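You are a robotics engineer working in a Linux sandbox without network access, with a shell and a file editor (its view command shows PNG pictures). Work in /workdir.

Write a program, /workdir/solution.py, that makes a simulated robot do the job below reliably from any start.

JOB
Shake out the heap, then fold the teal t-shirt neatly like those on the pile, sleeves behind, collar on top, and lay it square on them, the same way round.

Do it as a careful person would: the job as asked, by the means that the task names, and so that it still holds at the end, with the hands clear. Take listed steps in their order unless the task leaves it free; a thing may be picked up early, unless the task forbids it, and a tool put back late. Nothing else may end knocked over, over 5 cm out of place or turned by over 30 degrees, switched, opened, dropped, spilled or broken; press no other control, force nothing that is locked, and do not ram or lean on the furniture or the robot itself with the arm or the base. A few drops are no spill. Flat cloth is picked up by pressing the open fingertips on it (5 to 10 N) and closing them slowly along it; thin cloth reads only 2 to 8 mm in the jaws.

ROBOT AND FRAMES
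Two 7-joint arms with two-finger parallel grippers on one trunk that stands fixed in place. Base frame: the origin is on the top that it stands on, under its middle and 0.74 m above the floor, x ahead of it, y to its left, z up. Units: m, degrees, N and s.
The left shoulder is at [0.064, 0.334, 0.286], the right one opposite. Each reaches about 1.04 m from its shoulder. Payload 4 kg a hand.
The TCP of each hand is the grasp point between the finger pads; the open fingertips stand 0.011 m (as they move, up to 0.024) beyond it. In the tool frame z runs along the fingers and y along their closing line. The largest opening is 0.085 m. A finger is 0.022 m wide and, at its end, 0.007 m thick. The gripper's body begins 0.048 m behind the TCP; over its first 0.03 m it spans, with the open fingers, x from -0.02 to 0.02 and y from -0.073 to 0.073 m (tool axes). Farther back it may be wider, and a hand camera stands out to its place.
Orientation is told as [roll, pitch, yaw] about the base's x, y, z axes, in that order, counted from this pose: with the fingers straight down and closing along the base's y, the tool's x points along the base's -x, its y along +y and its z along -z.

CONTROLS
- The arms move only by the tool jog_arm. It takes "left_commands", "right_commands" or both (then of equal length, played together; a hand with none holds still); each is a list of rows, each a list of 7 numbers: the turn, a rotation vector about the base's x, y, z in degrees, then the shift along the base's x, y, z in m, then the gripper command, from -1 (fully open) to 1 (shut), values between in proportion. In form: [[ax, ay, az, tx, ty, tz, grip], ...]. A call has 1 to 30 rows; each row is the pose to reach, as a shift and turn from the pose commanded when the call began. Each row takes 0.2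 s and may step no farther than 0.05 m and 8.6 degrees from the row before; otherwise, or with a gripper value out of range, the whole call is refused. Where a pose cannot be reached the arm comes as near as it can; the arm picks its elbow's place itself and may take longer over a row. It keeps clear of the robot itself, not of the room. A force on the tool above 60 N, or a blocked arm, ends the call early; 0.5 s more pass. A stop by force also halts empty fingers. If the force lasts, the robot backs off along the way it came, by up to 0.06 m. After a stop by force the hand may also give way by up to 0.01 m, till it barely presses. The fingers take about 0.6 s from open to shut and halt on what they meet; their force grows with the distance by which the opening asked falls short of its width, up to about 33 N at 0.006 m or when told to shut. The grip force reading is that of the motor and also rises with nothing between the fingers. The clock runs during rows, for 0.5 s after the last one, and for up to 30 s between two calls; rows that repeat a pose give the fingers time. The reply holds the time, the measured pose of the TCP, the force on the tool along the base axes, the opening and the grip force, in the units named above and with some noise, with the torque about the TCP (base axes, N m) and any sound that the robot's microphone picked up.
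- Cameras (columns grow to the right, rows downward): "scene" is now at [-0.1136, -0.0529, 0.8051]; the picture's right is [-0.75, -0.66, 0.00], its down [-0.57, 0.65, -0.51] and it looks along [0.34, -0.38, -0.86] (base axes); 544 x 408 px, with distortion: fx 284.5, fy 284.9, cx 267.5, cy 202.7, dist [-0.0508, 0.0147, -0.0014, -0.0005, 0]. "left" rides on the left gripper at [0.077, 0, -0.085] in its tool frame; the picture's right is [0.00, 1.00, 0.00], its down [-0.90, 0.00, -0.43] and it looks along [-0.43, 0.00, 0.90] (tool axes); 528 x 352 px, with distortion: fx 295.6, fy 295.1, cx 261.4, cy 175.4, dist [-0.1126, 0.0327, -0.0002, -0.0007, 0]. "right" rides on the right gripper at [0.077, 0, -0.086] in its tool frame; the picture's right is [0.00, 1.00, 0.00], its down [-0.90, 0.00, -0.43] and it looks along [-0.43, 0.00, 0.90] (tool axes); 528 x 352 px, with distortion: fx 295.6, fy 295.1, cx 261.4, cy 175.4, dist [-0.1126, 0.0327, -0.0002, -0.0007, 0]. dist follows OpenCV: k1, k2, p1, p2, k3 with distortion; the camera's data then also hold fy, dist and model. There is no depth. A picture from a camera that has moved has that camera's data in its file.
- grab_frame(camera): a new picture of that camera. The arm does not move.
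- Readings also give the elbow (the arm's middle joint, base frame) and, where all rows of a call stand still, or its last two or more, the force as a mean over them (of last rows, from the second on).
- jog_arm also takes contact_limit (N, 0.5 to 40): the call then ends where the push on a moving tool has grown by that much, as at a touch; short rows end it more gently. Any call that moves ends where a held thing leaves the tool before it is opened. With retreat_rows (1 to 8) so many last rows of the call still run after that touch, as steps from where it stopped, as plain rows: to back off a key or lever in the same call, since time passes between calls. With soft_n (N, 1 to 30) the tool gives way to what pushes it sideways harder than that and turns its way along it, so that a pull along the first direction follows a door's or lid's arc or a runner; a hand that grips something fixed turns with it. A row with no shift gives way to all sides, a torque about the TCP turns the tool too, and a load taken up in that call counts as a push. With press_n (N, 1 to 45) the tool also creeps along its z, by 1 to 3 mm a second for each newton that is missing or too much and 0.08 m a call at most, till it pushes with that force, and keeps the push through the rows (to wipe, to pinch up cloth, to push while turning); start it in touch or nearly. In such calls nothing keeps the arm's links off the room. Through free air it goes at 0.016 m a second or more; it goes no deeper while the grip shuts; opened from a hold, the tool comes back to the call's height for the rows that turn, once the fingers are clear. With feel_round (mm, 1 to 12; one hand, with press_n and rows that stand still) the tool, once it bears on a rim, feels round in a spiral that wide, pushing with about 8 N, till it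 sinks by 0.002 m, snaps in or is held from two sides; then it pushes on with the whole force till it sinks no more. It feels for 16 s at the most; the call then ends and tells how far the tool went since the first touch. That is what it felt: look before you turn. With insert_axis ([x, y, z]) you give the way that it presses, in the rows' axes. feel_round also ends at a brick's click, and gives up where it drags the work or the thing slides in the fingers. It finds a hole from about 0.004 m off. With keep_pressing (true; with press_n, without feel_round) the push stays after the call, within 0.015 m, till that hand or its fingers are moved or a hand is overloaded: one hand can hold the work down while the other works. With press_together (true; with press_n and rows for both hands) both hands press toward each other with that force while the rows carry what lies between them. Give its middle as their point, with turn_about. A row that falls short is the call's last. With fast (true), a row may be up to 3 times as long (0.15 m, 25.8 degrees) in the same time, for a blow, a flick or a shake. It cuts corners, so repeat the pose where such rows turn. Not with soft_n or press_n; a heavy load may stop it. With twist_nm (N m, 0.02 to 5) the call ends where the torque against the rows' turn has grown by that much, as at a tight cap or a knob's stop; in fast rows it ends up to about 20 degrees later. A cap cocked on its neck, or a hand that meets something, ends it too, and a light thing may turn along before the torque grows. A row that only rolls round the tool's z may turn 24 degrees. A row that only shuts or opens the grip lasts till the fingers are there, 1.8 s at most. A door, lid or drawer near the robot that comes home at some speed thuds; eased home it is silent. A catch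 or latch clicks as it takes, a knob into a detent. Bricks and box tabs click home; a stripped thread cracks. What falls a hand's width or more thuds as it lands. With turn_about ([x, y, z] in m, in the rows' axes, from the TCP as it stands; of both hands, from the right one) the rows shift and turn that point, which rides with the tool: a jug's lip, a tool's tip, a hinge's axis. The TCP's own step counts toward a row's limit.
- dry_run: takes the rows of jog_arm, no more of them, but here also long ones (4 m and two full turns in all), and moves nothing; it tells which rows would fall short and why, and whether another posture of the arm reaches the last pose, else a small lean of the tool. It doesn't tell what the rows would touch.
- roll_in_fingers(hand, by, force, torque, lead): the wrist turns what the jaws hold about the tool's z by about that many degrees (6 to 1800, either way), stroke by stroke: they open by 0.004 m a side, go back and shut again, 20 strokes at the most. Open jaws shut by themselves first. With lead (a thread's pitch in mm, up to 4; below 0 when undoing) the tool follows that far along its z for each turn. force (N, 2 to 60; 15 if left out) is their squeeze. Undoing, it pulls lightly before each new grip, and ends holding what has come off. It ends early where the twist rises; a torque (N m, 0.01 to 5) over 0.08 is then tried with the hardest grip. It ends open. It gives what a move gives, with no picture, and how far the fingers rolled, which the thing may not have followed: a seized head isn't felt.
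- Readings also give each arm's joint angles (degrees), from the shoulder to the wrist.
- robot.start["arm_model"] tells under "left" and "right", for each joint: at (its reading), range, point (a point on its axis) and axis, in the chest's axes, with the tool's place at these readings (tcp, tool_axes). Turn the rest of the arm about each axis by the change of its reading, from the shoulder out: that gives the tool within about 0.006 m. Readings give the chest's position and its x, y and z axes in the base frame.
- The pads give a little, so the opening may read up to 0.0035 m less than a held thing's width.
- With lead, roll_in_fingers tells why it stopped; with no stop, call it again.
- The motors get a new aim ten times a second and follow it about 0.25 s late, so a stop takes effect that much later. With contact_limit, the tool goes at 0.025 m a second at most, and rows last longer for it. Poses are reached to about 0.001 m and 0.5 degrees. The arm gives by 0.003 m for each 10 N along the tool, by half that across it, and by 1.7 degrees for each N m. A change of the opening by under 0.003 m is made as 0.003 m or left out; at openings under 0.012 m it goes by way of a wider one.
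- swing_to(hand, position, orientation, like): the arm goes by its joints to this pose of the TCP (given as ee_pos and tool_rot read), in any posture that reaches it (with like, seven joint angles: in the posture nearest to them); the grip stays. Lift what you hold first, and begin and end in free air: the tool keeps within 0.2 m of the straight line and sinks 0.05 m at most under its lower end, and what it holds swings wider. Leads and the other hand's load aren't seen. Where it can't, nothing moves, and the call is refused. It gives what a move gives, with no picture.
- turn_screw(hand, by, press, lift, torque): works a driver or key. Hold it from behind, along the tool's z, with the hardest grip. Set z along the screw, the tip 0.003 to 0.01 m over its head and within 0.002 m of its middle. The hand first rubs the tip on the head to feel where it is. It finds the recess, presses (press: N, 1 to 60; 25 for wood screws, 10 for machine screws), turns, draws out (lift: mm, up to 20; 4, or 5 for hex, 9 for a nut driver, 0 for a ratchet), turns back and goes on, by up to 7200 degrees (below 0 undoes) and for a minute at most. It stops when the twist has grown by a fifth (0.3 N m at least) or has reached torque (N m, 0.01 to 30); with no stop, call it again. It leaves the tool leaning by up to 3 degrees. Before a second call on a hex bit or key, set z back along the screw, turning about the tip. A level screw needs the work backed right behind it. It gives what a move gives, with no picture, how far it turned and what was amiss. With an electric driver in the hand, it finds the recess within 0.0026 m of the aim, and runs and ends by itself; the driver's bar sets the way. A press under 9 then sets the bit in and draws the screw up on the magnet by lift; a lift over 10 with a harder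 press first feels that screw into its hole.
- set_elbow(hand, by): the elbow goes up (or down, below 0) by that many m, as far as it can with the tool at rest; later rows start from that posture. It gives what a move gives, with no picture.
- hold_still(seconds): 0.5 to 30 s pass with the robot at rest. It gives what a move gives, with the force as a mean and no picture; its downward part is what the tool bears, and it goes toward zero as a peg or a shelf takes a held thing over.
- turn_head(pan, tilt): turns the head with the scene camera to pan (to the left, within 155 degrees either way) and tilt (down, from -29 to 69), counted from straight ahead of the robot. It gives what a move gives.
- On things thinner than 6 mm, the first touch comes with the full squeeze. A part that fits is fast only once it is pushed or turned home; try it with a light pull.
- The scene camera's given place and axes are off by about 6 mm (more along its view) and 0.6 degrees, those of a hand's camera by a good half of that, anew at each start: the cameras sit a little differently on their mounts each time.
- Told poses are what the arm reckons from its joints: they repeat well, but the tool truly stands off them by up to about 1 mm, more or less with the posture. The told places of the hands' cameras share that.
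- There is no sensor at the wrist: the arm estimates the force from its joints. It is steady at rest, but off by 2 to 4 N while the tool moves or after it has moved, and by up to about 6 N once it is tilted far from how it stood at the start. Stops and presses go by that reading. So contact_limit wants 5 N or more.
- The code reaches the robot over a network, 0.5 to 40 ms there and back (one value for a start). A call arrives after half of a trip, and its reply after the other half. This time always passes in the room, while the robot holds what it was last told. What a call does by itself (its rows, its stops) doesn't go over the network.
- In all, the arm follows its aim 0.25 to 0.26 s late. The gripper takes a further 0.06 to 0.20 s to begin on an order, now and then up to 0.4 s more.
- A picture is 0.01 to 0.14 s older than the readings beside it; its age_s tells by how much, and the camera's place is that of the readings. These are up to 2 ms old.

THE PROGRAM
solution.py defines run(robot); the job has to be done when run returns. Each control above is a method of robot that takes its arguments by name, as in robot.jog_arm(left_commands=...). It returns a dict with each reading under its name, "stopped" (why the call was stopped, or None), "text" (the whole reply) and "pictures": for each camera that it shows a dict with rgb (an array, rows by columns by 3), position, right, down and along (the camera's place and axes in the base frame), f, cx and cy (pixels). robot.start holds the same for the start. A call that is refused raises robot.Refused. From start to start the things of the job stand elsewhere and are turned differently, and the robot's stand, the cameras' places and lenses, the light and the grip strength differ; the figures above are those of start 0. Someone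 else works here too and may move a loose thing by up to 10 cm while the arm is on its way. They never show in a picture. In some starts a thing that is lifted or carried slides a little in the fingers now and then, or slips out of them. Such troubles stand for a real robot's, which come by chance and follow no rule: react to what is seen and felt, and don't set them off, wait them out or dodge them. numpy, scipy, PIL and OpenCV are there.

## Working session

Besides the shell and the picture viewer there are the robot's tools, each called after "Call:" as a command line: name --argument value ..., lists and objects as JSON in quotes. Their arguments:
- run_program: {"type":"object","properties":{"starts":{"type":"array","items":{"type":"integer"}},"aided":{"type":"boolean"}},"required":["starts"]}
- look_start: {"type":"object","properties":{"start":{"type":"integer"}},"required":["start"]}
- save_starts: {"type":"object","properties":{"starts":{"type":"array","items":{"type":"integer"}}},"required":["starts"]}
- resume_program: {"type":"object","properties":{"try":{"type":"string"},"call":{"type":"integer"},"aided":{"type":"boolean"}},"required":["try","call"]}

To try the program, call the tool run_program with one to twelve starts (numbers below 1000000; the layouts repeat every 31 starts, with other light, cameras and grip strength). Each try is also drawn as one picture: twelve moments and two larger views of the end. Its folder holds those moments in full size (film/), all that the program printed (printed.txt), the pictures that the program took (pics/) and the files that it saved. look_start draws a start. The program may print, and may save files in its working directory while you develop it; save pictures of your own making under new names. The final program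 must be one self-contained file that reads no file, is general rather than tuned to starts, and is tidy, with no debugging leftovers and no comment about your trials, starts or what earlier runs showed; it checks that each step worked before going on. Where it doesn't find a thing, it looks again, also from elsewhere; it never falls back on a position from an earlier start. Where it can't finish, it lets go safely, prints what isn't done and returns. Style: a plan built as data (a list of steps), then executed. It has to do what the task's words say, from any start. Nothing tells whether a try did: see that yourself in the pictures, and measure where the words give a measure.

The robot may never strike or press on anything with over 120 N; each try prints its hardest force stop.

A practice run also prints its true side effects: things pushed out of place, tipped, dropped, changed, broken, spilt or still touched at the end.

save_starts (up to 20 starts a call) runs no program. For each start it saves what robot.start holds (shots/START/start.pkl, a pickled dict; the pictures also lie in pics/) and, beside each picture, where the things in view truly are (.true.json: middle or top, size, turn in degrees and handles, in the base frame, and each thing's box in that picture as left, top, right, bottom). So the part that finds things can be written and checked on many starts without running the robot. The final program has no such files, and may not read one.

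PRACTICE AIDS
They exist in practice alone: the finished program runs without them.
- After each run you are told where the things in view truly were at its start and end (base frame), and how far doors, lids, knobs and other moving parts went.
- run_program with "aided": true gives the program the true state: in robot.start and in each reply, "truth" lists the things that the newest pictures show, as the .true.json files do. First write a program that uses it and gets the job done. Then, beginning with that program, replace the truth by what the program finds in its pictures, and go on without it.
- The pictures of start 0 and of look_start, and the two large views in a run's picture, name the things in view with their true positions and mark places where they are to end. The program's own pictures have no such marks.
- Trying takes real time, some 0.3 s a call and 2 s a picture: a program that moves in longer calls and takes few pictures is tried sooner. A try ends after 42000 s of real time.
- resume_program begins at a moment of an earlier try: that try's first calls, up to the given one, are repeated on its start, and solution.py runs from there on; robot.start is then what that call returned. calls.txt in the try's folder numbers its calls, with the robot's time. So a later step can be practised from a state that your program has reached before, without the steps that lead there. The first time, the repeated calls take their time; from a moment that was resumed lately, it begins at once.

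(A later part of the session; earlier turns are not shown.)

```bash
cd /workdir/src; cat d_vision.py; cat z_dev.py; cat build.sh
```

```text
# ---------------------------------------------------------------- seeing

CLOTH_HEIGHT = 0.008        # of a lying edge, as seen from above
NECKLINE = np.array([(0, 0.009), (0.025, 0.007), (0.047, 0), (0.058, 0.009), (0.085, 0.021)])   # out, down
SHIRT_SHAPE = np.array([(-0.21, 0.055), (-0.19, 0.095), (-0.15, 0.17), (-0.1, 0.215), (-0.04, 0.2),
                        (-0.02, 0.16), (0.22, 0.16)])       # from its middle to the hem, and out


def behind_fingers(x, y):
    """Which rays of a hand camera may end on its open fingers."""
    return ((y > 0.10 + 0.6 * np.maximum(np.abs(x) - 0.49, 0))
            & (np.abs(x) > 0.28 + 0.45 * np.maximum(y - 0.28, 0)))


class Picture:
    """A camera's picture, and which of its pixels aren't covered by the robot."""

    def __init__(self, data, balls, radii, on_hand, error=(0.0, 0.0)):
        self.data, self.axes = data, np.array([data['right'], data['down'], data['along']]).T
        self.position = data['position'] - self.axes[:, :2] @ error
        self.rgb = np.ascontiguousarray(data['rgb']).astype(np.float32)
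        height, width = self.rgb.shape[:2]
        self.clear = np.zeros((height, width), np.float32)
        self.clear[2:-2, 2:-2] = 1
        depths = (balls - self.position) @ self.axes[:, 2]
        for pixel, depth, radius in zip(self.pixels(balls), depths, radii):
            if depth > 0.15 and pixel[0] > -9999:
                size = data['f'] * radius / depth
                cv2.circle(self.clear, (int(pixel[0]), int(pixel[1])), int(1.15 * size), 0, -1)
        if on_hand:
            rows, columns = np.indices((height, width))
            self.clear[behind_fingers((columns - data['cx']) / data['f'],
                                      (rows - data['cy']) / data['f'])] = 0

    def pixels(self, points):
        data, local = self.data, (points - self.position) @ self.axes
        x, y = np.moveaxis(local[..., :2] / np.maximum(local[..., 2:], 1e-3), -1, 0)
        k1, k2, p1, p2, k3 = data.get('dist', np.zeros(5))
        r = x * x + y * y
        grown = 1 + r * (k1 + r * (k2 + r * k3))
        u = data['f'] * (x * grown + 2 * p1 * x * y + p2 * (r + 2 * x * x)) + data['cx']
        v = data.get('fy', data['f']) * (y * grown + p1 * (r + 2 * y * y) + 2 * p2 * x * y) + data['cy']
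        return np.where((r < 2.2)[..., None], np.stack([u, v], -1), -9999).astype(np.float32)


class TopView:
    """A picture redrawn from above on a level plane, in a frame's rows (s) and columns (t)."""

    def __init__(self, picture, frame, height=CLOTH_HEIGHT, half=0.42, cell=0.002):
        self.picture, self.frame, self.height, self.cell = picture, frame, height, cell
        self.ticks = np.arange(-half, half, cell)
        self.xy = frame.at(self.ticks[:, None], self.ticks[None, :])
        pixels = picture.pixels(lifted(self.xy, height))
        self.rgb = cv2.remap(picture.rgb, pixels, None, cv2.INTER_LINEAR)
        self.clear = cv2.remap(picture.clear, pixels, None, cv2.INTER_NEAREST) > 0
        self.inside = cv2.remap(np.ones_like(picture.clear), pixels, None, cv2.INTER_LINEAR) > 0.99
        red, green, blue = np.moveaxis(np.log(cv2.GaussianBlur(self.rgb, (0, 0), 0.8) + 6), -1, 0)
        self.green_over_red, self.green_over_blue = green - red, green - blue

    def morph(self, mask, operation, radius):
        size = 2 * max(1, round(radius / self.cell)) + 1
        disc = cv2.getStructuringElement(cv2.MORPH_ELLIPSE, (size, size))
        return cv2.morphologyEx(mask.astype(np.uint8), operation, disc) > 0

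    @cached_property
    def teal(self):
        """Cells of the shirts' colour, cut halfway between that and what lies around it."""
        cool = (self.green_over_red > 0.3) & (np.abs(self.green_over_blue) < 0.4) & self.inside
        core = self.morph(cool, cv2.MORPH_ERODE, 0.012)
        if not core.any():
            return core
        depth, hue = np.median(self.green_over_red[core]), np.median(self.green_over_blue[core])
        near = np.abs(self.green_over_blue - hue) < 0.3
        teal = (self.green_over_red > max(0.4 * depth, 0.2)) & near & self.inside
        return self.morph(teal, cv2.MORPH_OPEN, 0.004)

    @cached_property
    def cloth(self):
        """Teal cells, the print's blue, purple, red and green ones, and all that they enclose."""
        over_red, over_blue = self.green_over_red, self.green_over_blue
        vivid = ((over_blue < -0.3) | (over_red < -0.45) & (over_blue < 0.2)
                 | (over_red > 0.6) & (over_blue > 0.25))
        vivid = self.morph(vivid & self.clear, cv2.MORPH_OPEN, 0.004)
        vivid &= self.morph(self.teal, cv2.MORPH_DILATE, 0.025)
        closed, bridged = (self.morph(self.teal | vivid, cv2.MORPH_CLOSE, gap) for gap in (0.004, 0.01))
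        return ndimage.binary_fill_holes(closed | bridged & self.morph(vivid, cv2.MORPH_DILATE, 0.016))

    @cached_property
    def printed(self):
        return self.morph(self.cloth & ~self.teal & self.clear, cv2.MORPH_OPEN, 0.008)

    @cached_property
    def lower_print(self):
        """The print's blue, purple and red dots, which nothing on the table looks like."""
        return self.morph(self.printed & (self.green_over_blue < 0.2), cv2.MORPH_OPEN, 0.006)

    def pieces(self, mask, least=0.002):
        """The connected parts of a mask that have some area, largest first."""
        labels, _ = ndimage.label(mask)
        areas = np.bincount(labels.ravel())[1:] * self.cell ** 2
        return [labels == i + 1 for i in np.argsort(-areas) if areas[i] > least]

    def garments(self):
        """The cloth, parted into the things that it makes up even if they touch; largest first."""
        cores, count = ndimage.label(self.morph(self.cloth, cv2.MORPH_ERODE, 0.04))
        joined_up, _ = ndimage.label(self.cloth)
        nearest = cores[tuple(ndimage.distance_transform_edt(
            cores == 0, return_distances=False, return_indices=True))]
        parts = [(nearest == i) & np.isin(joined_up, joined_up[cores == i])
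                 for i in range(1, count + 1)]
        return sorted(parts, key=lambda part: -part.sum())

    def area(self, mask):
        return mask.sum() * self.cell ** 2

    def places_at(self, height):
        """Where the rays through the cells meet another level."""
        eye = self.picture.position
        return eye[:2] + (self.xy - eye[:2]) * (eye[2] - height) / (eye[2] - self.height)

    def covered_by(self, box, margin):
        """The cells that a box stands on or hides."""
        return np.any([box.outside(self.places_at(z)) < margin
                       for z in (self.height, box.top / 2, box.top)], 0)

    def detail(self):
        """The fine changes of brightness and colour."""
        layers = np.dstack([np.log(self.rgb.mean(-1) + 6), self.green_over_red, self.green_over_blue])
        fine, coarse = (cv2.GaussianBlur(layers, (0, 0), blur / self.cell) for blur in (0.003, 0.008))
        return np.clip(fine - coarse, -0.15, 0.15) * self.morph(self.clear, cv2.MORPH_ERODE, 0.015)[..., None]

    def shift_from(self, other, most=0.035):
        """By how much things lie elsewhere than in another view, and how alike the two are then."""
        cells = round(most / self.cell)
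        fits = cv2.matchTemplate(self.detail(), other.detail()[cells:-cells, cells:-cells], cv2.TM_CCORR_NORMED)
        shift = self.cell * (np.array(np.unravel_index(fits.argmax(), fits.shape)) - cells)
        return self.frame.at(*shift) - self.frame.origin, fits.max()

    def locate(self, earlier, about):
        """Where an earlier view's frame would have to lie for its print to fall on this one's."""
        cells = earlier.morph(earlier.printed, cv2.MORPH_DILATE, 0.008)[::2, ::2]
        s, t = earlier.frame.of(earlier.xy[::2, ::2][cells])
        now = np.dstack([self.green_over_red, self.green_over_blue])
        then = np.dstack([earlier.green_over_red, earlier.green_over_blue])[::2, ::2][cells]
        now, then = now - np.median(now[self.teal], 0), then - np.median(
            np.dstack([earlier.green_over_red, earlier.green_over_blue])[earlier.teal], 0)
        best, ticks = about, np.arange(-6, 7)
        for shift, turn in ((0.012, 6.0), (0.002, 1.0)):
            origins = best.at(shift * ticks[:, None], shift * ticks[None, :]).reshape(-1, 1, 2)
            angles = best.angle + turn * ticks
            misfit = np.array([
                np.minimum(norm(self.sample(now, Frame(origins, angle).at(s, t)) - then), 0.8).mean(-1)
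                for angle in angles])
            i, j = np.unravel_index(misfit.argmin(), misfit.shape)
            best = Frame(origins[j, 0], angles[i])
        return best, misfit.min()

    def outline(self, mask):
        """The edge of a mask's largest part, anticlockwise, about a cell from point to point."""
        contours, _ = cv2.findContours(mask.astype(np.uint8), cv2.RETR_EXTERNAL, cv2.CHAIN_APPROX_NONE)
        columns, rows = max(contours, key=cv2.contourArea)[:, 0].T
        points = ndimage.gaussian_filter1d(self.xy[rows, columns], 1.2, axis=0, mode='wrap')
        x, y = points.T
        return points if (x * np.roll(y, -1) - y * np.roll(x, -1)).sum() > 0 else points[::-1]

    def sample(self, mask, xy):
        index = np.round((np.stack(self.frame.of(xy)) - self.ticks[0]) / self.cell).astype(int)
        return mask[tuple(np.clip(index, 0, len(self.ticks) - 1))]


@dataclass
class Corner:
    point: np.ndarray
    inward: np.ndarray


def corners(outline, reach=11):
    """The outward corners of an outline."""
    before, after = (unit(np.roll(outline, shift, 0) - outline) for shift in (reach, -reach))
    angle = (bearing(before) - bearing(after)) % 360
    sharp = (angle == ndimage.minimum_filter1d(angle, 2 * reach, mode='wrap')) & (angle < 150)
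    return [Corner(outline[i], unit(before[i] + after[i])) for i in np.flatnonzero(sharp)]


def fit_box(outline, angle, swing=10):
    """The rectangle round an outline, turned from the given angle till the sides run along it."""
    def crookedness(way):
        s, t = Frame(np.zeros(2), way).of(outline)
        total = 0.0
        for along, across in ((s, t), (t, s)):
            middle = np.abs(across - (across.max() + across.min()) / 2) < 0.38 * np.ptp(across)
            high = along > (along.max() + along.min()) / 2
            total += sum(((side - side.mean()) ** 2).sum()
                         for side in (along[middle & ~high], along[middle & high]) if len(side))
        return total
    frame = Frame(np.zeros(2), min(angle + np.arange(-swing, swing + 0.1, 0.5), key=crookedness))
    low, high = np.percentile(frame.of(outline), (0.5, 99.5), axis=1)
    return Box(frame.at(*(low + high) / 2), frame.angle, *(high - low))


def find_neck(outline, flat):
    """The middle of a flat shirt's collar: where its upper edge best follows a neckline."""
    s, t = flat.of(outline)
    ticks, across, middles = (np.arange(-most, most + 1e-3, 0.002) for most in (0.16, 0.08, 0.07))
    edge = np.where(np.abs(t - ticks[:, None]) < 0.002, s, s.min() + 0.1).min(-1)
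    necklines = [np.interp(np.abs(across) / wider, *NECKLINE.T) + slant * across
                 for wider in (0.85, 1.0, 1.15) for slant in np.linspace(-0.16, 0.16, 17)]
    misfit = np.interp(middles[:, None] + across, ticks, edge) - np.array(necklines)[:, None]
    misfit = np.minimum(np.abs(misfit - np.median(misfit, -1, keepdims=True)), 0.008)
    return flat.at(s.min(), middles[misfit.mean(-1).min(0).argmin()])


def hem_way(view, shirt, assumed=0.0, trust=0.0):
    """The way from collar to hem at which a shirt's shape covers most of some cells."""
    points = view.xy[::4, ::4][shirt[::4, ::4]]
    shifts = np.array(list(itertools.product(np.arange(-3, 4) * 0.015, repeat=2)))

    def covered(turn):
        s, t = Frame(points.mean(0) + shifts[:, None], assumed + turn).of(points)
        return (np.abs(t) < np.interp(s, *SHIRT_SHAPE.T, 0, 0)).mean(-1).max() + trust * (abs(turn) < 20)
    return assumed + max(np.arange(-180, 180, 15), key=covered)


def table_edges(picture, angle):
    """The rectangle at this angle whose edges best part the wooden top from the floor."""
    view = TopView(picture, Frame(np.zeros(2), angle), 0.0, half=1.1, cell=0.005)
    red_less, blue_less = view.green_over_red, view.green_over_blue
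    yellow = blue_less + 1.5 * red_less
    teal = view.morph((red_less > 0.45) & view.inside, cv2.MORPH_OPEN, 0.01)
    ring = (view.morph(teal, cv2.MORPH_DILATE, 0.05) & ~view.morph(teal, cv2.MORPH_DILATE, 0.015)
            & view.inside)
    wood = np.percentile(blue_less[ring], 80)
    wooden = (blue_less > wood - 0.22) & (red_less < 0.12) & view.inside
    beyond = view.inside & (red_less < 0.15)
    steps = {}
    for axis, sign in itertools.product((0, 1), (-1, 1)):
        def moved(image, cells):
            return np.roll(image, sign * cells, axis)
        step = (moved(yellow, 2) + moved(yellow, 3) - moved(yellow, -2) - moved(yellow, -3)) / 2
        step = np.clip(step, -0.12, 0.12) * (
            moved(wooden, 2) & moved(wooden, 3) & moved(beyond, -2) & moved(beyond, -3)
            & (moved(blue_less, -2) > wood / 3))
        steps[axis, sign] = step.T if axis else step
    cells, middle = np.argwhere(teal), len(view.ticks) // 2
    cells = cells[np.abs(cells - np.median(cells, 0)).max(1) < 72]
    inner_low = np.minimum(np.percentile(cells, 3, axis=0), middle - 12).astype(int)
    inner_high = np.maximum(np.percentile(cells, 97, axis=0) - 4, middle + 12).astype(int)
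    low, high, support = np.maximum(inner_low - 32, 0), inner_high + 16, np.zeros((2, 2))
    for axis in (0, 1) * 3:
        down, up = (steps[axis, sign][:, low[1 - axis]:high[1 - axis]].sum(1) for sign in (-1, 1))
        low[axis] = 5 + np.argmax(down[5:inner_low[axis]])
        high[axis] = inner_high[axis] + np.argmax(up[inner_high[axis]:-5])
        support[:, axis] = down[low[axis]], up[high[axis]]
    ends = view.ticks[np.array([low, high])]
    unseen = support.argmin()           # the far end is out of sight, and other things may stand there
    ends.flat[unseen] = -0.15 if unseen < 2 else 0.15
    return (support.sum() - support.min(),
            Box(view.frame.at(*ends.mean(0)), angle, *(ends[1] - ends[0])))


def find_table(picture):
    def best(angles):
        return max((table_edges(picture, angle) for angle in angles), key=lambda pair: pair[0])[1]
    return best(best(np.arange(-44, 46, 2.0)).angle + np.arange(-1.5, 1.6, 0.5))


def farthest(values, places, place):
    """The most of an outline's positive values at a place across it; NaN where it has a gap."""
    near = (np.abs(places - place) < 0.004) & (values > 0.03)
    return values[near].max() if near.any() else np.nan

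# ================================================================ DEV
import time, traceback
_LOG=open('log.txt','w',buffering=1); _T0=time.time(); _JOB=[None]; _N=[0]; _STEP=['']; _CALLS=[0]; _RESUME=[None]
def _r(x):
    if isinstance(x,np.ndarray): return np.round(x,3).tolist()
    if isinstance(x,(float,np.floating)): return round(float(x),3)
< truncated lines 279-297 >
...und(float(Arm(h,self.pose(h)).twist)),self.state[h+'_joint angles'])
    if name=='grab_frame' and self.state.get(a['camera']+'_ee_pos',[0,0,1])[2]>0.22:
        for t in out.get('truth') or []:
            if t['name']=='teal t-shirt': log('   truth own',t['own_corners'],'neck',t['neck'],'top',t['top_z'],'open',t['lies_open'],*(['corners',t['corners']] if _STEP[0] in ('size','top','check','return') else []))
    return out
Rig.call=_call2
def _after(cls,name,f):
    g=getattr(cls,name)
    def w(self,*a,**k):
        out=g(self,*a,**k); f(self,out,*a,**k); return out
    setattr(cls,name,w)
_after(Rig,'work_fingers',lambda s,o,h,g,**k:len(g)>1 and log('   regrip',_hands(s)))
_after(Rig,'pinch',lambda s,o,*a,**k:log('   pinched',_hands(s)))
_after(Job,'stretch',lambda s,o,*a:log('   taut',o[4],_hands(s.rig)))
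_after(Job,'measure_pile',lambda s,o,*a:log('   pile',s.pile.origin,s.pile.angle,s.pile.length,s.pile.width,s.pile.top))
_fb=fit_box
def fit_box(*a):
    f=_fb(*a); log('   box',f.origin,f.angle,f.length,f.width,'sticks',f.outside(a[0]).max()); return f
_after(Job,'front_is_up',lambda s,o,*a:log('   front up',o))
_after(Rig,'feel_height',lambda s,o,*a:log('   felt',o))
_app=Rig.approach
def _app2(self,route):
    log('   route %.1f'%route.cost,*['%s at %s yaw %.0f lean %.0f/%.0f'%(h[0],_r(p[1,:2]),p[1,3],norm(p[1,4:]),norm(p[:,4:]).max()) for h,p in route.poses.items()])
    if _JOB[0] is not None and getattr(_JOB[0],'_view',None) is not None:
        v,name=_JOB[0]._view; im=cv2.imread(name)
        if im is not None:
            for h,p in route.poses.items():
                def px(xy): return tuple(int(round((v.ticks[-1]-c)/v.cell)) for c in v.frame.of(xy)[::-1])
                d=0.022*heading(p[1,3]+90); cv2.line(im,px(p[1,:2]-d),px(p[1,:2]+d),(0,0,255) if h=='left' else (255,0,255),1)
                cv2.circle(im,px(p[1,:2]),2,(0,0,255),-1)
            cv2.imwrite(name,im)
    return _app(self,route)
Rig.approach=_app2
def _saved(job,out,*a,**k):
    v=out[0]; _N[0]+=1; name='v%02d_%s.png'%(_N[0],_STEP[0].replace(' ',''))
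    im=v.rgb[...,::-1].astype(np.uint8).copy(); im[~v.clear]//=2
    if job.pile is not None: im[(np.abs(job.pile.outside(v.xy))<0.001)&(np.indices(im.shape[:2]).sum(0)%6<2)]=(0,255,255)
    cv2.imwrite(name,im[::-1,::-1]); job._view=(v,name); log('   look',name,out[1],'eye',v.picture.position)
_after(Job,'look',_saved)
def _widths(job,*a,**k):
    s,t=job.flat.of(job.outline)
    log('   outline s',s.min(),s.max(),' '.join('%.2f:%.0f/%.0f'%(st,-1000*job.out(-1,st),1000*job.out(1,st)) for st in (0.03,0.06,0.12,0.18,0.24,0.3,0.36,0.4)))
_after(Job,'fold_side',_widths); _after(Job,'measure_flat',_widths); _after(Job,'align_strip',_widths); _after(Job,'calibrate',lambda j,o:log('   cameras',{h:_r(e) for h,e in j.rig.camera_error.items()})); _after(TopView,'shift_from',lambda v,o,*a:log('   shifted',*o)); _after(Job,'trim',_widths)
_after(Job,'shift_under',lambda s,o,*a:log('   shift',a[0],o))
import pickle,dataclasses
def _pack(x):
    if dataclasses.is_dataclass(x): return ('DC',type(x).__name__,{k:_pack(v) for k,v in vars(x).items()})
    if isinstance(x,TopView): return ('TV',dict(x.picture.data,position=x.picture.position),x.picture.clear>0,_pack(x.frame),x.height,-x.ticks[0],x.cell)
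    if isinstance(x,dict): return {k:_pack(v) for k,v in x.items()}
    if isinstance(x,list): return [_pack(v) for v in x]
    return x
def _unpack(x):
    if isinstance(x,tuple) and x and isinstance(x[0],str) and x[0]=='DC':
        c=globals()[x[1]]; names={f.name for f in dataclasses.fields(c)}; return c(**{k:_unpack(v) for k,v in x[2].items() if k in names})
    if isinstance(x,tuple) and x and isinstance(x[0],str) and x[0]=='TV':
        p=Picture(x[1],BODY_BALLS[:1,:3],[0],False); p.clear=x[2].astype(np.float32); return TopView(p,_unpack(x[3]),x[4],x[5],x[6])
    if isinstance(x,dict): return {k:_unpack(v) for k,v in x.items()}
    if isinstance(x,list): return [_unpack(v) for v in x]
    return x
def _dump(job,name):
    pickle.dump(_pack({k:v for k,v in dict(vars(job),_cam=job.rig.camera_error).items() if k not in ('rig','_view')}),open(name,'wb'))
def resume(run,call,step,**over):
    def load(job):
        vars(job).update(_unpack(pickle.load(open('/workdir/runs/%s/state_%03d.pkl'%(run,call),'rb')))); vars(job).update(over); job.rig.camera_error=getattr(job,'_cam',{}); _CALLS[0]=call
    _RESUME[0]=(load,step)
def _trace(rig,tag):
    out=rig.robot.grab_frame(camera='scene'); _CALLS[0]+=1; _N[0]+=1
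    cv2.imwrite('s%02d_%s.png'%(_N[0],tag),np.array(out['pictures']['scene']['rgb'])[...,::-1])
    t=[t for t in out.get('truth') or [] if t['name']=='teal t-shirt']
    log('   trace',tag,*[(h[0],_r(rig.pose(h)[:3]),_r(rig.pose(h)[3:].round())) for h in HANDS],*[(k,t[0][k]) for k in ('centre','neck','corners') if t])
class _Over(Exception): pass
_CAP=[1e9]; _END=[None,False]
for _s in PLAN:
    def _mk(st):
        def act(job,*a):
            _JOB[0]=job
            if _RESUME[0]:
                if _RESUME[0][1]!=st.name: return None
                _RESUME[0][0](job); _RESUME[0]=None
            if job.rig.state['time_s']>_CAP[0] and st.name not in ('check','return','clear'): raise _Over()
            if _END[0]==st.name and _END[1]: raise _Over()
            if st.name=='check': _END[1]=True
            _STEP[0]=st.name; log('STEP',st.name,'after call',_CALLS[0]); _dump(job,'state_%03d.pkl'%_CALLS[0])
            try: return getattr(job,name)(*a)
            except Trouble as e: log('TROUBLE',e,'->',e.then,_hands(job.rig)); raise
            except _Over: raise
            except Exception: log(traceback.format_exc()); raise
        name=st.action.__name__; return act
    _s.action=_mk(_s); _s.needed=(lambda need,name:lambda job:_RESUME[0][1]==name if _RESUME[0] else need(job))(_s.needed,_s.name)
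_IDS=@IDS@
def which(robot):
    t=[t for t in robot.start.get('truth') or [] if 'folded' in t['name']]
    if not t: return -1
    return min(_IDS,key=lambda s:np.abs(np.array(_IDS[s])-t[0]['centre'][:2]).sum())
_run=run
def run(robot):
    if 'variant' in globals(): variant(which(robot))
    try: _run(robot)
    except _Over: log('TIME CAP')
    log('END')
def _aim(job,*a,**k):
    log('   lays',{k:(_r(v.frame.origin),_r(v.frame.angle),v.forward,_r(v.run),_r(v.cost)) for k,v in dict(job.flat_lays,shaken=job.shaken_lay).items() if v},'place',job.place.origin)
_after(Job,'find',_aim)
def _close(job,*a,**k):
    rig,pile=job.rig,job.pile
    if not hasattr(rig.robot,'dry_run'): return
    opts=[(float(Arm(h,p).strain(pile))+abs(w)/60+abs(l-30)/10,h,p) for h in HANDS for w in (0,30,-30,60,-60) for l in (30,15,0)
          for p in [np.r_[pile.at(0.09)+(0.05+l/300)*heading(pile.angle+w),0.15+(30-l)/500,pile.angle+w,l*heading(pile.angle+w)]]]
    c,h,p=min(opts,key=lambda o:o[0])
    if rig.travel({h:p,other_hand(h):rig.rests(other_hand(h))[2]}):
        cv2.imwrite('close%02d.png'%_N[0],rig.picture(h).rgb[...,::-1].astype(np.uint8))
        q=p.copy(); q[2]+=0.1; rig.swing(h,q)
_cs=Job.check_stack; _FORCE=[0,'unstack']
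def _cs2(job):
    try: _cs(job)
    finally:
        with suppress(Trouble):
            v,p=job.view,job.pile; top,mis=v.locate(job.pile_view,p)
            log('   RESULT',tuple(round(float(x),3) for x in (p.outside(v.outline(job.folded_in(v,p.origin))).max(),*p.of(top.origin),wrap(top.angle-p.angle),mis)))
        if _CLOSE[0]: _close(job)
    if _FORCE[0]: _FORCE[0]-=1; raise Trouble('forced',_FORCE[1])
Job.check_stack=_cs2; _CLOSE=[True]
#!/bin/bash
# build.sh            -> clean solution.py ; build.sh dev [variant.py] -> with logging
cd /workdir/src
cat a_head.py b_arm.py c_robot.py d_vision.py e_routes.py f_steps.py g_plan.py > /tmp/sol.py
if [ "$1" = dev ]; then
python3 - "$2" <<'P'
import sys
ids=open('/workdir/dev/piles.py').read().split('\n')[0][4:]
open('/tmp/sol.py','a').write(open('z_dev.py').read().replace('@IDS@',ids)+(open(sys.argv[1]).read() if sys.argv[1] else ''))
P
fi
cp /tmp/sol.py ../solution.py; python3 -m py_compile ../solution.py && wc -l ../solution.py; rm -rf ../__pycache__
```

```bash
cd /workdir
cd dev; cat grips.py; grep -h -B0 -A1 "regrip" ../runs/03[45]_*/log.txt | grep regrip | cut -c1-170 | head -70; ls ../runs | tail -40; df -h /workdir | tail -1
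```

```text
import glob,re,collections
st=collections.defaultdict(lambda:collections.Counter())
for f in sorted(glob.glob('/workdir/runs/0[23][0-9]_*/log.txt')):
    if int(f.split('/')[3][:3])<24: continue
    step=None
    for l in open(f):
        m=re.search(r'STEP (.*) after',l)
        if m: step=m[1]
        g=[int(x) for x in re.findall(r' g(\d+) ',l)]; w=[float(x) for x in re.findall(r' w([\d.]+) ',l)]
        if 'pinched' in l:
            st[step]['n']+=1; st[step]['weak']+=any(a<12 and b<0.02 for a,b in zip(g,w))
            if step in('shake','spread','half') and any(a<12 and b<0.02 for a,b in zip(g,w)): print(f.split('/')[3],step,l[13:].strip())
        if 'regrip' in l: st[step]['regrip']+=1
        if 'caught no' in l: st[step]['miss']+=1
        if 'slipped' in l or 'leaves the tool' in l or 'left the' in l: st[step]['slip']+=1; print('   SLIP',f.split('/')[3],step,l[13:150].strip())
for k,v in st.items(): print(k,dict(v))
 150.5   344    regrip l w0.0060 g17 z0.031 F[-0.4, -0.5, 7.2] r w0.0036 g22 z0.028 F[0.5, 0.1, 1.3]
 206.2  1094    regrip l w0.0028 g5 z0.029 F[-1.5, -1.0, -1.0] r w0.0028 g23 z0.026 F[-2.0, -0.2, 7.2]
 141.7   656    regrip l w0.0049 g32 z0.029 F[0.9, 0.5, 1.9] r w0.0035 g31 z0.027 F[0.0, -0.7, 6.9]
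 321.1  2018    regrip l w0.0035 g32 z0.029 F[1.5, -1.0, 2.1] r w0.0032 g14 z0.030 F[0.1, -0.7, 0.9]
 140.4   654    regrip l w0.0048 g34 z0.030 F[0.3, 0.4, 1.7] r w0.0048 g35 z0.026 F[1.6, -1.0, 6.9]
 144.1   661    regrip l w0.0053 g26 z0.029 F[-1.6, 0.1, 1.9] r w0.0045 g27 z0.027 F[1.1, -0.8, 2.4]
 308.3  1789    regrip l w0.0019 g24 z0.029 F[1.2, -1.6, 7.2] r w0.0038 g24 z0.029 F[-1.1, -0.4, 2.7]
 141.5   683    regrip l w0.0029 g42 z0.027 F[-0.2, 2.3, 6.9] r w0.0047 g41 z0.030 F[-0.1, 1.3, 1.6]
 138.6   288    regrip l w0.0064 g11 z0.031 F[0.8, -0.1, 1.1] r w0.0038 g21 z0.027 F[0.4, 0.3, 7.4]
 195.5   990    regrip l w0.0038 g20 z0.026 F[0.2, 1.7, 7.2] r w0.0032 g3 z0.029 F[-1.6, -0.2, 2.3]
 308.9  1937    regrip l w0.0032 g21 z0.028 F[0.6, 1.0, 6.7] r w0.0038 g21 z0.030 F[-0.3, -1.5, 0.4]
 148.8   667    regrip l w0.0026 g34 z0.028 F[3.1, 0.9, 7.4] r w0.0058 g23 z0.030 F[-0.4, -0.8, 2.6]
 165.8   575    regrip l w0.0055 g18 z0.029 F[-1.3, 0.0, 6.9] r w0.0040 g9 z0.031 F[-2.0, -1.8, 2.0]
 334.4  1684    regrip l w0.0028 g38 z0.029 F[1.0, -0.7, 9.7] r w0.0024 g38 z0.029 F[-0.8, 0.4, 0.8]
 343.2  1683    regrip l w0.0033 g37 z0.028 F[0.4, 1.7, 6.7] r w0.0041 g13 z0.029 F[0.4, 0.1, 2.5]
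 758.9  3669    regrip l w0.0033 g37 z0.028 F[2.1, -1.5, 7.9] r w0.0048 g37 z0.028 F[-1.9, 2.7, 1.3]
 928.6  4473    regrip l w0.0041 g37 z0.026 F[-0.3, -0.3, 1.7] r w0.0037 g36 z0.026 F[1.1, 0.7, 6.8]
 977.4  4748    regrip l w0.0041 g12 z0.028 F[0.6, -0.3, 1.7] r w0.0033 g37 z0.026 F[-0.1, -1.9, 8.1]
 146.2   591    regrip l w0.0032 g26 z0.029 F[2.8, 0.9, 8.0] r w0.0052 g26 z0.030 F[-0.7, 0.5, 1.4]
 142.2   527    regrip l w0.0041 g11 z0.032 F[0.3, -1.7, -0.9] r w0.0037 g6 z0.026 F[1.0, -0.2, -0.1]
 202.5  1234    regrip l w0.0061 g15 z0.032 F[-0.5, -0.5, 7.5] r w0.0037 g27 z0.034 F[-1.2, 1.9, 2.4]
 376.0  2610    regrip l w0.0020 g27 z0.027 F[-0.6, 1.8, 7.1] r w0.0037 g27 z0.029 F[-0.3, -1.1, 2.5]
 511.9  3480    regrip l w0.0000 g22 z0.028 F[0.8, 0.1, 6.2] r w0.0041 g9 z0.028 F[0.3, 0.1, 1.6]
 951.9  5149    regrip l w0.0041 g28 z0.028 F[-1.6, 0.0, 1.3] r w0.0024 g26 z0.029 F[1.3, 0.1, 1.5]
 144.0   564    regrip l w0.0051 g35 z0.029 F[0.5, -0.6, 2.4] r w0.0037 g35 z0.026 F[0.2, 2.1, 7.1]
 207.3  1266    regrip l w0.0027 g35 z0.027 F[0.2, 1.3, 6.6] r w0.0031 g4 z0.028 F[0.5, 1.0, 1.0]
 153.0   487    regrip l w0.0040 g11 z0.029 F[2.2, -1.6, -1.2] r w0.0040 g42 z0.028 F[1.0, 0.2, 7.3]
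 319.4  1945    regrip l w0.0040 g13 z0.031 F[0.9, -1.9, -0.1] r w0.0048 g12 z0.028 F[-0.3, 1.0, 7.2]
032_start516
032_start517
032_start522
032_start524
033_start534
033_start535
033_start536
033_start537
033_start539
033_start540
033_start544
033_start547
033_start550
033_start551
033_start552
033_start554
034_start559
034_start562
034_start563
034_start565
034_start566
034_start570
034_start571
034_start577
034_start579
034_start585
034_start586
034_start587
035_start589
035_start591
035_start592
035_start595
035_start600
035_start603
035_start604
035_start605
035_start606
035_start607
035_start614
035_start615
/dev/vda        252G   11G   71G  14% /
```

```bash
cd /workdir/dev; cat flatq.py; cat flatq2.py; cat prfit.py; cat ends.py; sed -n 6,32p ../src/z_dev.py
```

```text
from t_state import *
from t_state import _unpack
import re
ims=[]
for d in sorted(sum([glob.glob('/workdir/runs/'+g) for g in sys.argv[1:]],[])):
    r=os.path.basename(d); lay=int(r.split('start')[1])%31; T=open(d+'/log.txt').read()
    for n,m in enumerate(re.finditer(r'STEP measure after call (\d+)((?!STEP).)*STEP left side after call (\d+)',T,re.S)):
        def ld(c):
            a=Job.__new__(Job); vars(a).update(_unpack(pickle.load(open(d+'/state_%03d.pkl'%int(c),'rb')))); return a
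        a,b=ld(m[1]),ld(m[3]); v=b.view
        outs=np.array([[b.out(side,s) for s in (0.03,0.06,0.12,0.18,0.25,0.3,0.36)] for side in (1,-1)])
        s,t=b.flat.of(v.xy); inner=(s>0.06)&(s<0.38)&(np.abs(t)<0.11)&v.morph(v.clear&v.teal,cv2.MORPH_ERODE,0.015)&~v.covered_by(b.pile,0.04)
        g=np.log(v.rgb[...,1]+6); dg=cv2.GaussianBlur(g,(0,0),1.5)-cv2.GaussianBlur(g,(0,0),5)
        nxt=re.search(r'(RESULT|TROUBLE (?!the \w+ hand caught))(.{1,45})',T[m.end():])
        print('B' if b.on_pile else 'T',r.replace('start',''),n,'L%2d'%lay,(1000*outs.mean(0)).round(),'min06 %3.0f'%(1000*outs[:,1].min()),'turn %5.1f'%wrap(b.flat.angle-a.flat.angle),'taut %.2f'%b.taut,'rough %.0f'%(1000*dg[inner].std()),nxt and nxt[2])
from t_state import *
from t_state import _unpack
import re
G={};ims=[]
for d in sorted(sum([glob.glob('/workdir/runs/'+g) for g in sys.argv[1:]],[])):
    r=os.path.basename(d); lay=int(r.split('start')[1])%31; T=open(d+'/log.txt').read()
    for n,m in enumerate(re.finditer(r'STEP measure after call (\d+)((?!STEP).)*STEP left side after call (\d+)',T,re.S)):
        def ld(c):
            a=Job.__new__(Job); vars(a).update(_unpack(pickle.load(open(d+'/state_%03d.pkl'%int(c),'rb')))); return a
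        a,b=ld(m[1]),ld(m[3]); v=b.view
        H=T[:m.start()]; H=H[H.rindex('STEP spread'):]; up='front up True' in H
        fw=abs(wrap(a.flat.angle))<90
        outs=np.array([[b.out(side,s) for s in (0.03,0.05,0.07,0.25)] for side in (1,-1)]).mean(0)*1000
        w=re.search(r'pinched l w(\S+) .*? r w(\S+)',H); pts=np.array([eval(x) for x in re.findall(r'at (\[.*?\])',H)][:2])
        face=bearing(pts[0]-pts[1])-90; turn=wrap(a.flat.angle+(0 if fw else 180)-face)
        key=('B' if b.on_pile else 'T','fwd' if fw else 'back','up' if up else 'down'); G.setdefault(key,[]).append(outs)
        print(*key,r.replace('start',''),n,'L%2d'%lay,outs.round(),'taut %.2f'%b.taut,w[1],w[2],'turn %4.0f'%turn,'from',np.round(a.flat.of(pts.mean(0)),2),'org',a.flat.origin.round(2))
        if key not in (('T','fwd','up'),('T','back','down'),('B','fwd','up')):
            tv=TopView(v.picture,Frame(b.flat.at(0.21),b.flat.angle),0.008,half=0.27,cell=0.0017); im=tv.rgb[::-1,::-1,::-1].astype(np.uint8).copy(); cv2.putText(im,' '.join(key)+r.replace('start',''),(2,12),0,0.45,(0,0,255),1); ims.append(im)
for k,v in G.items(): print('~',k,len(v),np.nanmedian(v,0).round(),np.nanstd(v,0).round())
grid(ims,6)
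"""top-layer length after the half fold against the route's leans"""
from t_state import *
import t_lib
rows=[]
for d in sorted(sum([glob.glob('/workdir/runs/'+g) for g in sys.argv[1:]],[])):
    r=os.path.basename(d); lay=int(r.split('start')[1])%31
    try:
        T=open(d+'/log.txt').read(); S=open(d+'/solution.py').read()
        m=re.search(r'STEP size.*?STEP \S+ after call (\d+)',T,re.S)
        a=Job.__new__(Job); vars(a).update(t_state_unpack(d,int(m[1]))) if 0 else vars(a).update(__import__('t_state')._unpack(pickle.load(open(d+'/state_%03d.pkl'%int(m[1]),'rb'))))
        v=a.view; o=v.outline(a.folded_in(v,a.flat.at(FOLDED_AT))); box=fit_box(o,a.flat.angle)
    except Exception as e: continue
    kind='D' if lay==14 else 'F' if wrap(a.pile.angle-box.angle)<0 else 'K'
    H=T[:m.start()]; H=H[H.rindex('STEP half'):]; w=re.search(r'pinched l w(\S+) .*? r w(\S+)',H); strip=float(re.search(r'outline s \S+ (\S+)',H)[1])
    route=re.search(r'route (.*)',H)[1]
    takes=float(re.search(r'FOLD_TAKES = (\S+)',S)[1]) if 'FOLD_TAKES' in S else np.nan
    pr=v.locate(a.pile_view,box)[0]
    fold=a.flat.of(box.at(-box.length/2))[0]
    print(kind,r.replace('start',''),'L%2d'%lay,'aim %3.0f fold at %3.0f strip %3.0f w %3.1f %3.1f len %3.0f pr %3.0f  pr-aim %4.0f prS-2aim %4.0f over %3.0f'%tuple(1000*np.array([a.pile.length+LONGER+takes,fold,strip,float(w[1]),float(w[2]),box.length,box.of(pr.origin)[0]+box.length/2,box.of(pr.origin)[0]+box.length/2-(a.pile.length+LONGER+takes),a.flat.of(pr.origin)[0]-2*(a.pile.length+LONGER+takes),a.table.outside(o).max()])),'regrip' in H,re.findall(r'lean (\S+)',route),route.split()[0])
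"""table folds: size before the carry, edges after it (against the measured pile)"""
from t_state import *
from t_state import _unpack
G={}
for d in sorted(sum([glob.glob('/workdir/runs/'+g) for g in sys.argv[1:]],[])):
    r=os.path.basename(d); lay=int(r.split('start')[1])%31
    try:
        T=open(d+'/log.txt').read()
        m=re.search(r'STEP check.*?STEP \S+ after call (\d+)',T,re.S)
        a=state(r,'stack'); b=Job.__new__(Job); vars(b).update(_unpack(pickle.load(open(d+'/state_%03d.pkl'%int(m[1]),'rb'))))
        v=b.view; s,t=b.pile.of(v.outline(b.folded_in(v,b.pile.origin))); res=eval(re.search(r'RESULT (.*)',T)[1])
    except Exception as e: continue
    kind='B' if a.on_pile else 'D' if lay==14 else 'F' if wrap(a.pile.angle-a.folded.angle)<0 else 'K'
    H=T[:T.index('STEP stack')]; H=H[H.rindex('STEP half'):]; w=re.search(r'pinched l w(\S+) .*? r w(\S+)',H); strip=float(re.search(r'outline s \S+ (\S+)',H)[1])
    pr=a.view.locate(a.pile_view,a.folded)[0]
    row=1000*np.array([a.pile.length,a.pile.width,strip,float(w[1]),float(w[2]),a.folded.length,a.folded.of(pr.origin)[0]+a.folded.length/2,s.min(),s.max(),res[1]-s.min(),t[s>0].max(),t[s>0].min(),t[s<-0.07].max(),t[s<-0.07].min(),res[2],res[3]/1000]); G.setdefault(kind,[]).append(row)
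    print(kind,r.replace('start',''),'L%2d'%lay,'pile %3.0f %3.0f strip %3.0f w %3.1f %3.1f len %3.0f pr %3.0f | s %4.0f %3.0f pr %3.0f sh %3.0f %4.0f fold %3.0f %4.0f aside %3.0f turn %2.0f'%tuple(row))
np.set_printoptions(linewidth=200,suppress=True)
for k,v in G.items(): print(k+'~',len(v),np.median(v,0).round(),'\n'+k+'~ sd',np.std(v,0).round())
    if isinstance(x,np.ndarray): return np.round(x,3).tolist()
    if isinstance(x,(float,np.floating)): return round(float(x),3)
    return x
def log(*a):
    t=_JOB[0].rig.state['time_s'] if _JOB[0] else 0
    print('%6.1f %5.0f'%(t,time.time()-_T0),*[_r(x) for x in a],file=_LOG)
def _hands(rig):
    return ' '.join('%s w%.4f g%.0f z%.3f F%s'%(h[0],rig.state[h+'_width'],rig.state[h+'_gripper_force'],rig.state[h+'_ee_pos'][2],rig.state[h+'_contact_force']) for h in HANDS)
_call=Rig.call
def _call2(self,name,**a):
    try: out=_call(self,name,**a)
    except Trouble as e: log('   REFUSED',name,a.get('hand'),_r(np.array(a.get('position',0))),str(e)[:260]); raise
    _CALLS[0]+=1
    if out.get('stopped'): log('   STOP',name,out['stopped'][:120])
    for l in out.get('text','').split('\n'):
        if name!='set_elbow' and 'out of reach' in l or 'sound' in l or 'heard' in l or 'short' in l: log('   NOTE',l[:200])
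    if name=='set_elbow' or name=='swing_to' and self.elbow_drift(a['hand'])>0.03: log('  ',name,a['hand'],self.elbow_drift(a['hand']),self.state[a['hand']+'_joint angles'])
    if name=='jog_arm':
        for h in HANDS:
            e=norm(Arm(h,self.pose(h)).elbow-self.state[h+'_elbow'])
            if e>0.13 and h+'_commands' in a: log('   elbow off',h,e,'twist',round(float(Arm(h,self.pose(h)).twist)),self.state[h+'_joint angles'])
    if name=='grab_frame' and self.state.get(a['camera']+'_ee_pos',[0,0,1])[2]>0.22:
        for t in out.get('truth') or []:
            if t['name']=='teal t-shirt': log('   truth own',t['own_corners'],'neck',t['neck'],'top',t['top_z'],'open',t['lies_open'],*(['corners',t['corners']] if _STEP[0] in ('size','top','check','return') else []))
    return out
Rig.call=_call2
def _after(cls,name,f):
```

```bash
cd /workdir/src; export PYTHONPATH=.:../dev:$PYTHONPATH; (python3 ../dev/flatq2.py '02[4-9]_*' '03[0-5]_*' > /tmp/fq2.txt &  python3 ../dev/ends.py '02[4-9]_*' '03[0-5]_*' > /tmp/ends.txt; wait); grep -v "^B" /tmp/fq2.txt | sort | cut -c1-110; grep -v "^B" /tmp/ends.txt | sort | cut -c1-170
```

```text
T back down 024_267 0 L19 [122. 161. 185. 158.] taut 0.99 0.0036 0.0032 turn   22 from [ 0.4  -0.06] org [ 0.6
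T back down 024_277 0 L29 [118. 153. 170. 157.] taut 0.97 0.0027 0.0036 turn  -56 from [0.31 0.11] org [ 0.61 
T back up 024_268 0 L20 [110. 148. 173. 156.] taut 0.97 0.0024 0.0032 turn  -97 from [ 0.28 -0.06] org [0.6  0
T fwd up 024_253 0 L 5 [ 99. 129. 149. 151.] taut 0.98 0.0035 0.0025 turn   12 from [ 0.11 -0.03] org [ 0.14 -
T fwd up 024_256 0 L 8 [113. 156. 186. 158.] taut 0.98 0.0028 0.0024 turn   32 from [0.23 0.16] org [0.08 0.02
T fwd up 024_258 0 L10 [112. 154. 178. 157.] taut 0.96 0.0032 0.0027 turn   71 from [0.25 0.1 ] org [ 0.19 -0.
T fwd up 024_261 0 L13 [105. 142. 167. 157.] taut 0.97 0.0032 0.0029 turn   22 from [ 0.12 -0.02] org [ 0.14 -
T fwd up 024_262 0 L14 [108. 148. 175. 156.] taut 1.00 0.0022 0.0022 turn  -58 from [ 0.14 -0.14] org [0.15 0.
T fwd up 024_270 0 L22 [103. 137. 165. 158.] taut 0.98 0.0032 0.0024 turn   22 from [ 0.1  -0.06] org [0.16 0.
T fwd up 025_286 0 L 7 [112. 156. 180. 156.] taut 0.99 0.0021 0.0023 turn   44 from [0.26 0.18] org [ 0.09 -0.
T fwd up 025_291 0 L12 [112. 151. 178. 156.] taut 0.96 0.0036 0.0036 turn   61 from [0.23 0.13] org [ 0.11 -0.
T fwd up 025_291 1 L12 [111. 151. 178. 156.] taut 0.96 0.0036 0.0036 turn   63 from [0.21 0.14] org [ 0.14 -0.
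T fwd up 025_291 10 L12 [110. 149. 178. 157.] taut 0.96 0.0036 0.0036 turn   62 from [0.21 0.14] org [ 0.14 -0
T fwd up 025_291 11 L12 [110. 149. 177. 156.] taut 0.96 0.0036 0.0036 turn   62 from [0.21 0.14] org [ 0.14 -0
T fwd up 025_291 12 L12 [111. 150. 178. 157.] taut 0.96 0.0036 0.0036 turn   63 from [0.21 0.14] org [ 0.14 -0
T fwd up 025_291 2 L12 [109. 148. 178. 157.] taut 0.96 0.0036 0.0036 turn   62 from [0.21 0.14] org [ 0.14 -0.
T fwd up 025_291 3 L12 [112. 152. 178. 157.] taut 0.96 0.0036 0.0036 turn   63 from [0.21 0.14] org [ 0.14 -0.
T fwd up 025_291 4 L12 [112. 150. 178. 157.] taut 0.96 0.0036 0.0036 turn   62 from [0.21 0.14] org [ 0.14 -0.
T fwd up 025_291 5 L12 [110. 150. 177. 156.] taut 0.96 0.0036 0.0036 turn   63 from [0.21 0.14] org [ 0.14 -0.
T fwd up 025_291 6 L12 [111. 150. 179. 156.] taut 0.96 0.0036 0.0036 turn   62 from [0.21 0.14] org [ 0.14 -0.
T fwd up 025_291 7 L12 [110. 149. 178. 157.] taut 0.96 0.0036 0.0036 turn   62 from [0.21 0.14] org [ 0.14 -0.
T fwd up 025_291 8 L12 [111. 151. 178. 157.] taut 0.96 0.0036 0.0036 turn   62 from [0.21 0.14] org [ 0.14 -0.
T fwd up 025_291 9 L12 [114. 152. 178. 156.] taut 0.96 0.0036 0.0036 turn   62 from [0.21 0.14] org [ 0.14 -0.Traceback (most recent call last):
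  File "/workdir/src/../dev/ends.py", line 13, in <module>
    kind='B' if a.on_pile else 'D' if lay==14 else 'F' if wrap(a.pile.angle-a.folded.angle)<0 else 'K'
                ^^^^^^^^^
AttributeError: 'NoneType' object has no attribute 'on_pile'
Traceback (most recent call last):
  File "/workdir/src/../dev/flatq2.py", line 6, in <module>
    r=os.path.basename(d); lay=int(r.split('start')[1])%31; T=open(d+'/log.txt').read()
                                                              ~~~~^^^^^^^^^^^^^^
FileNotFoundError: [Errno 2] No such file or directory: '/workdir/runs/026_start282/log.txt'
```

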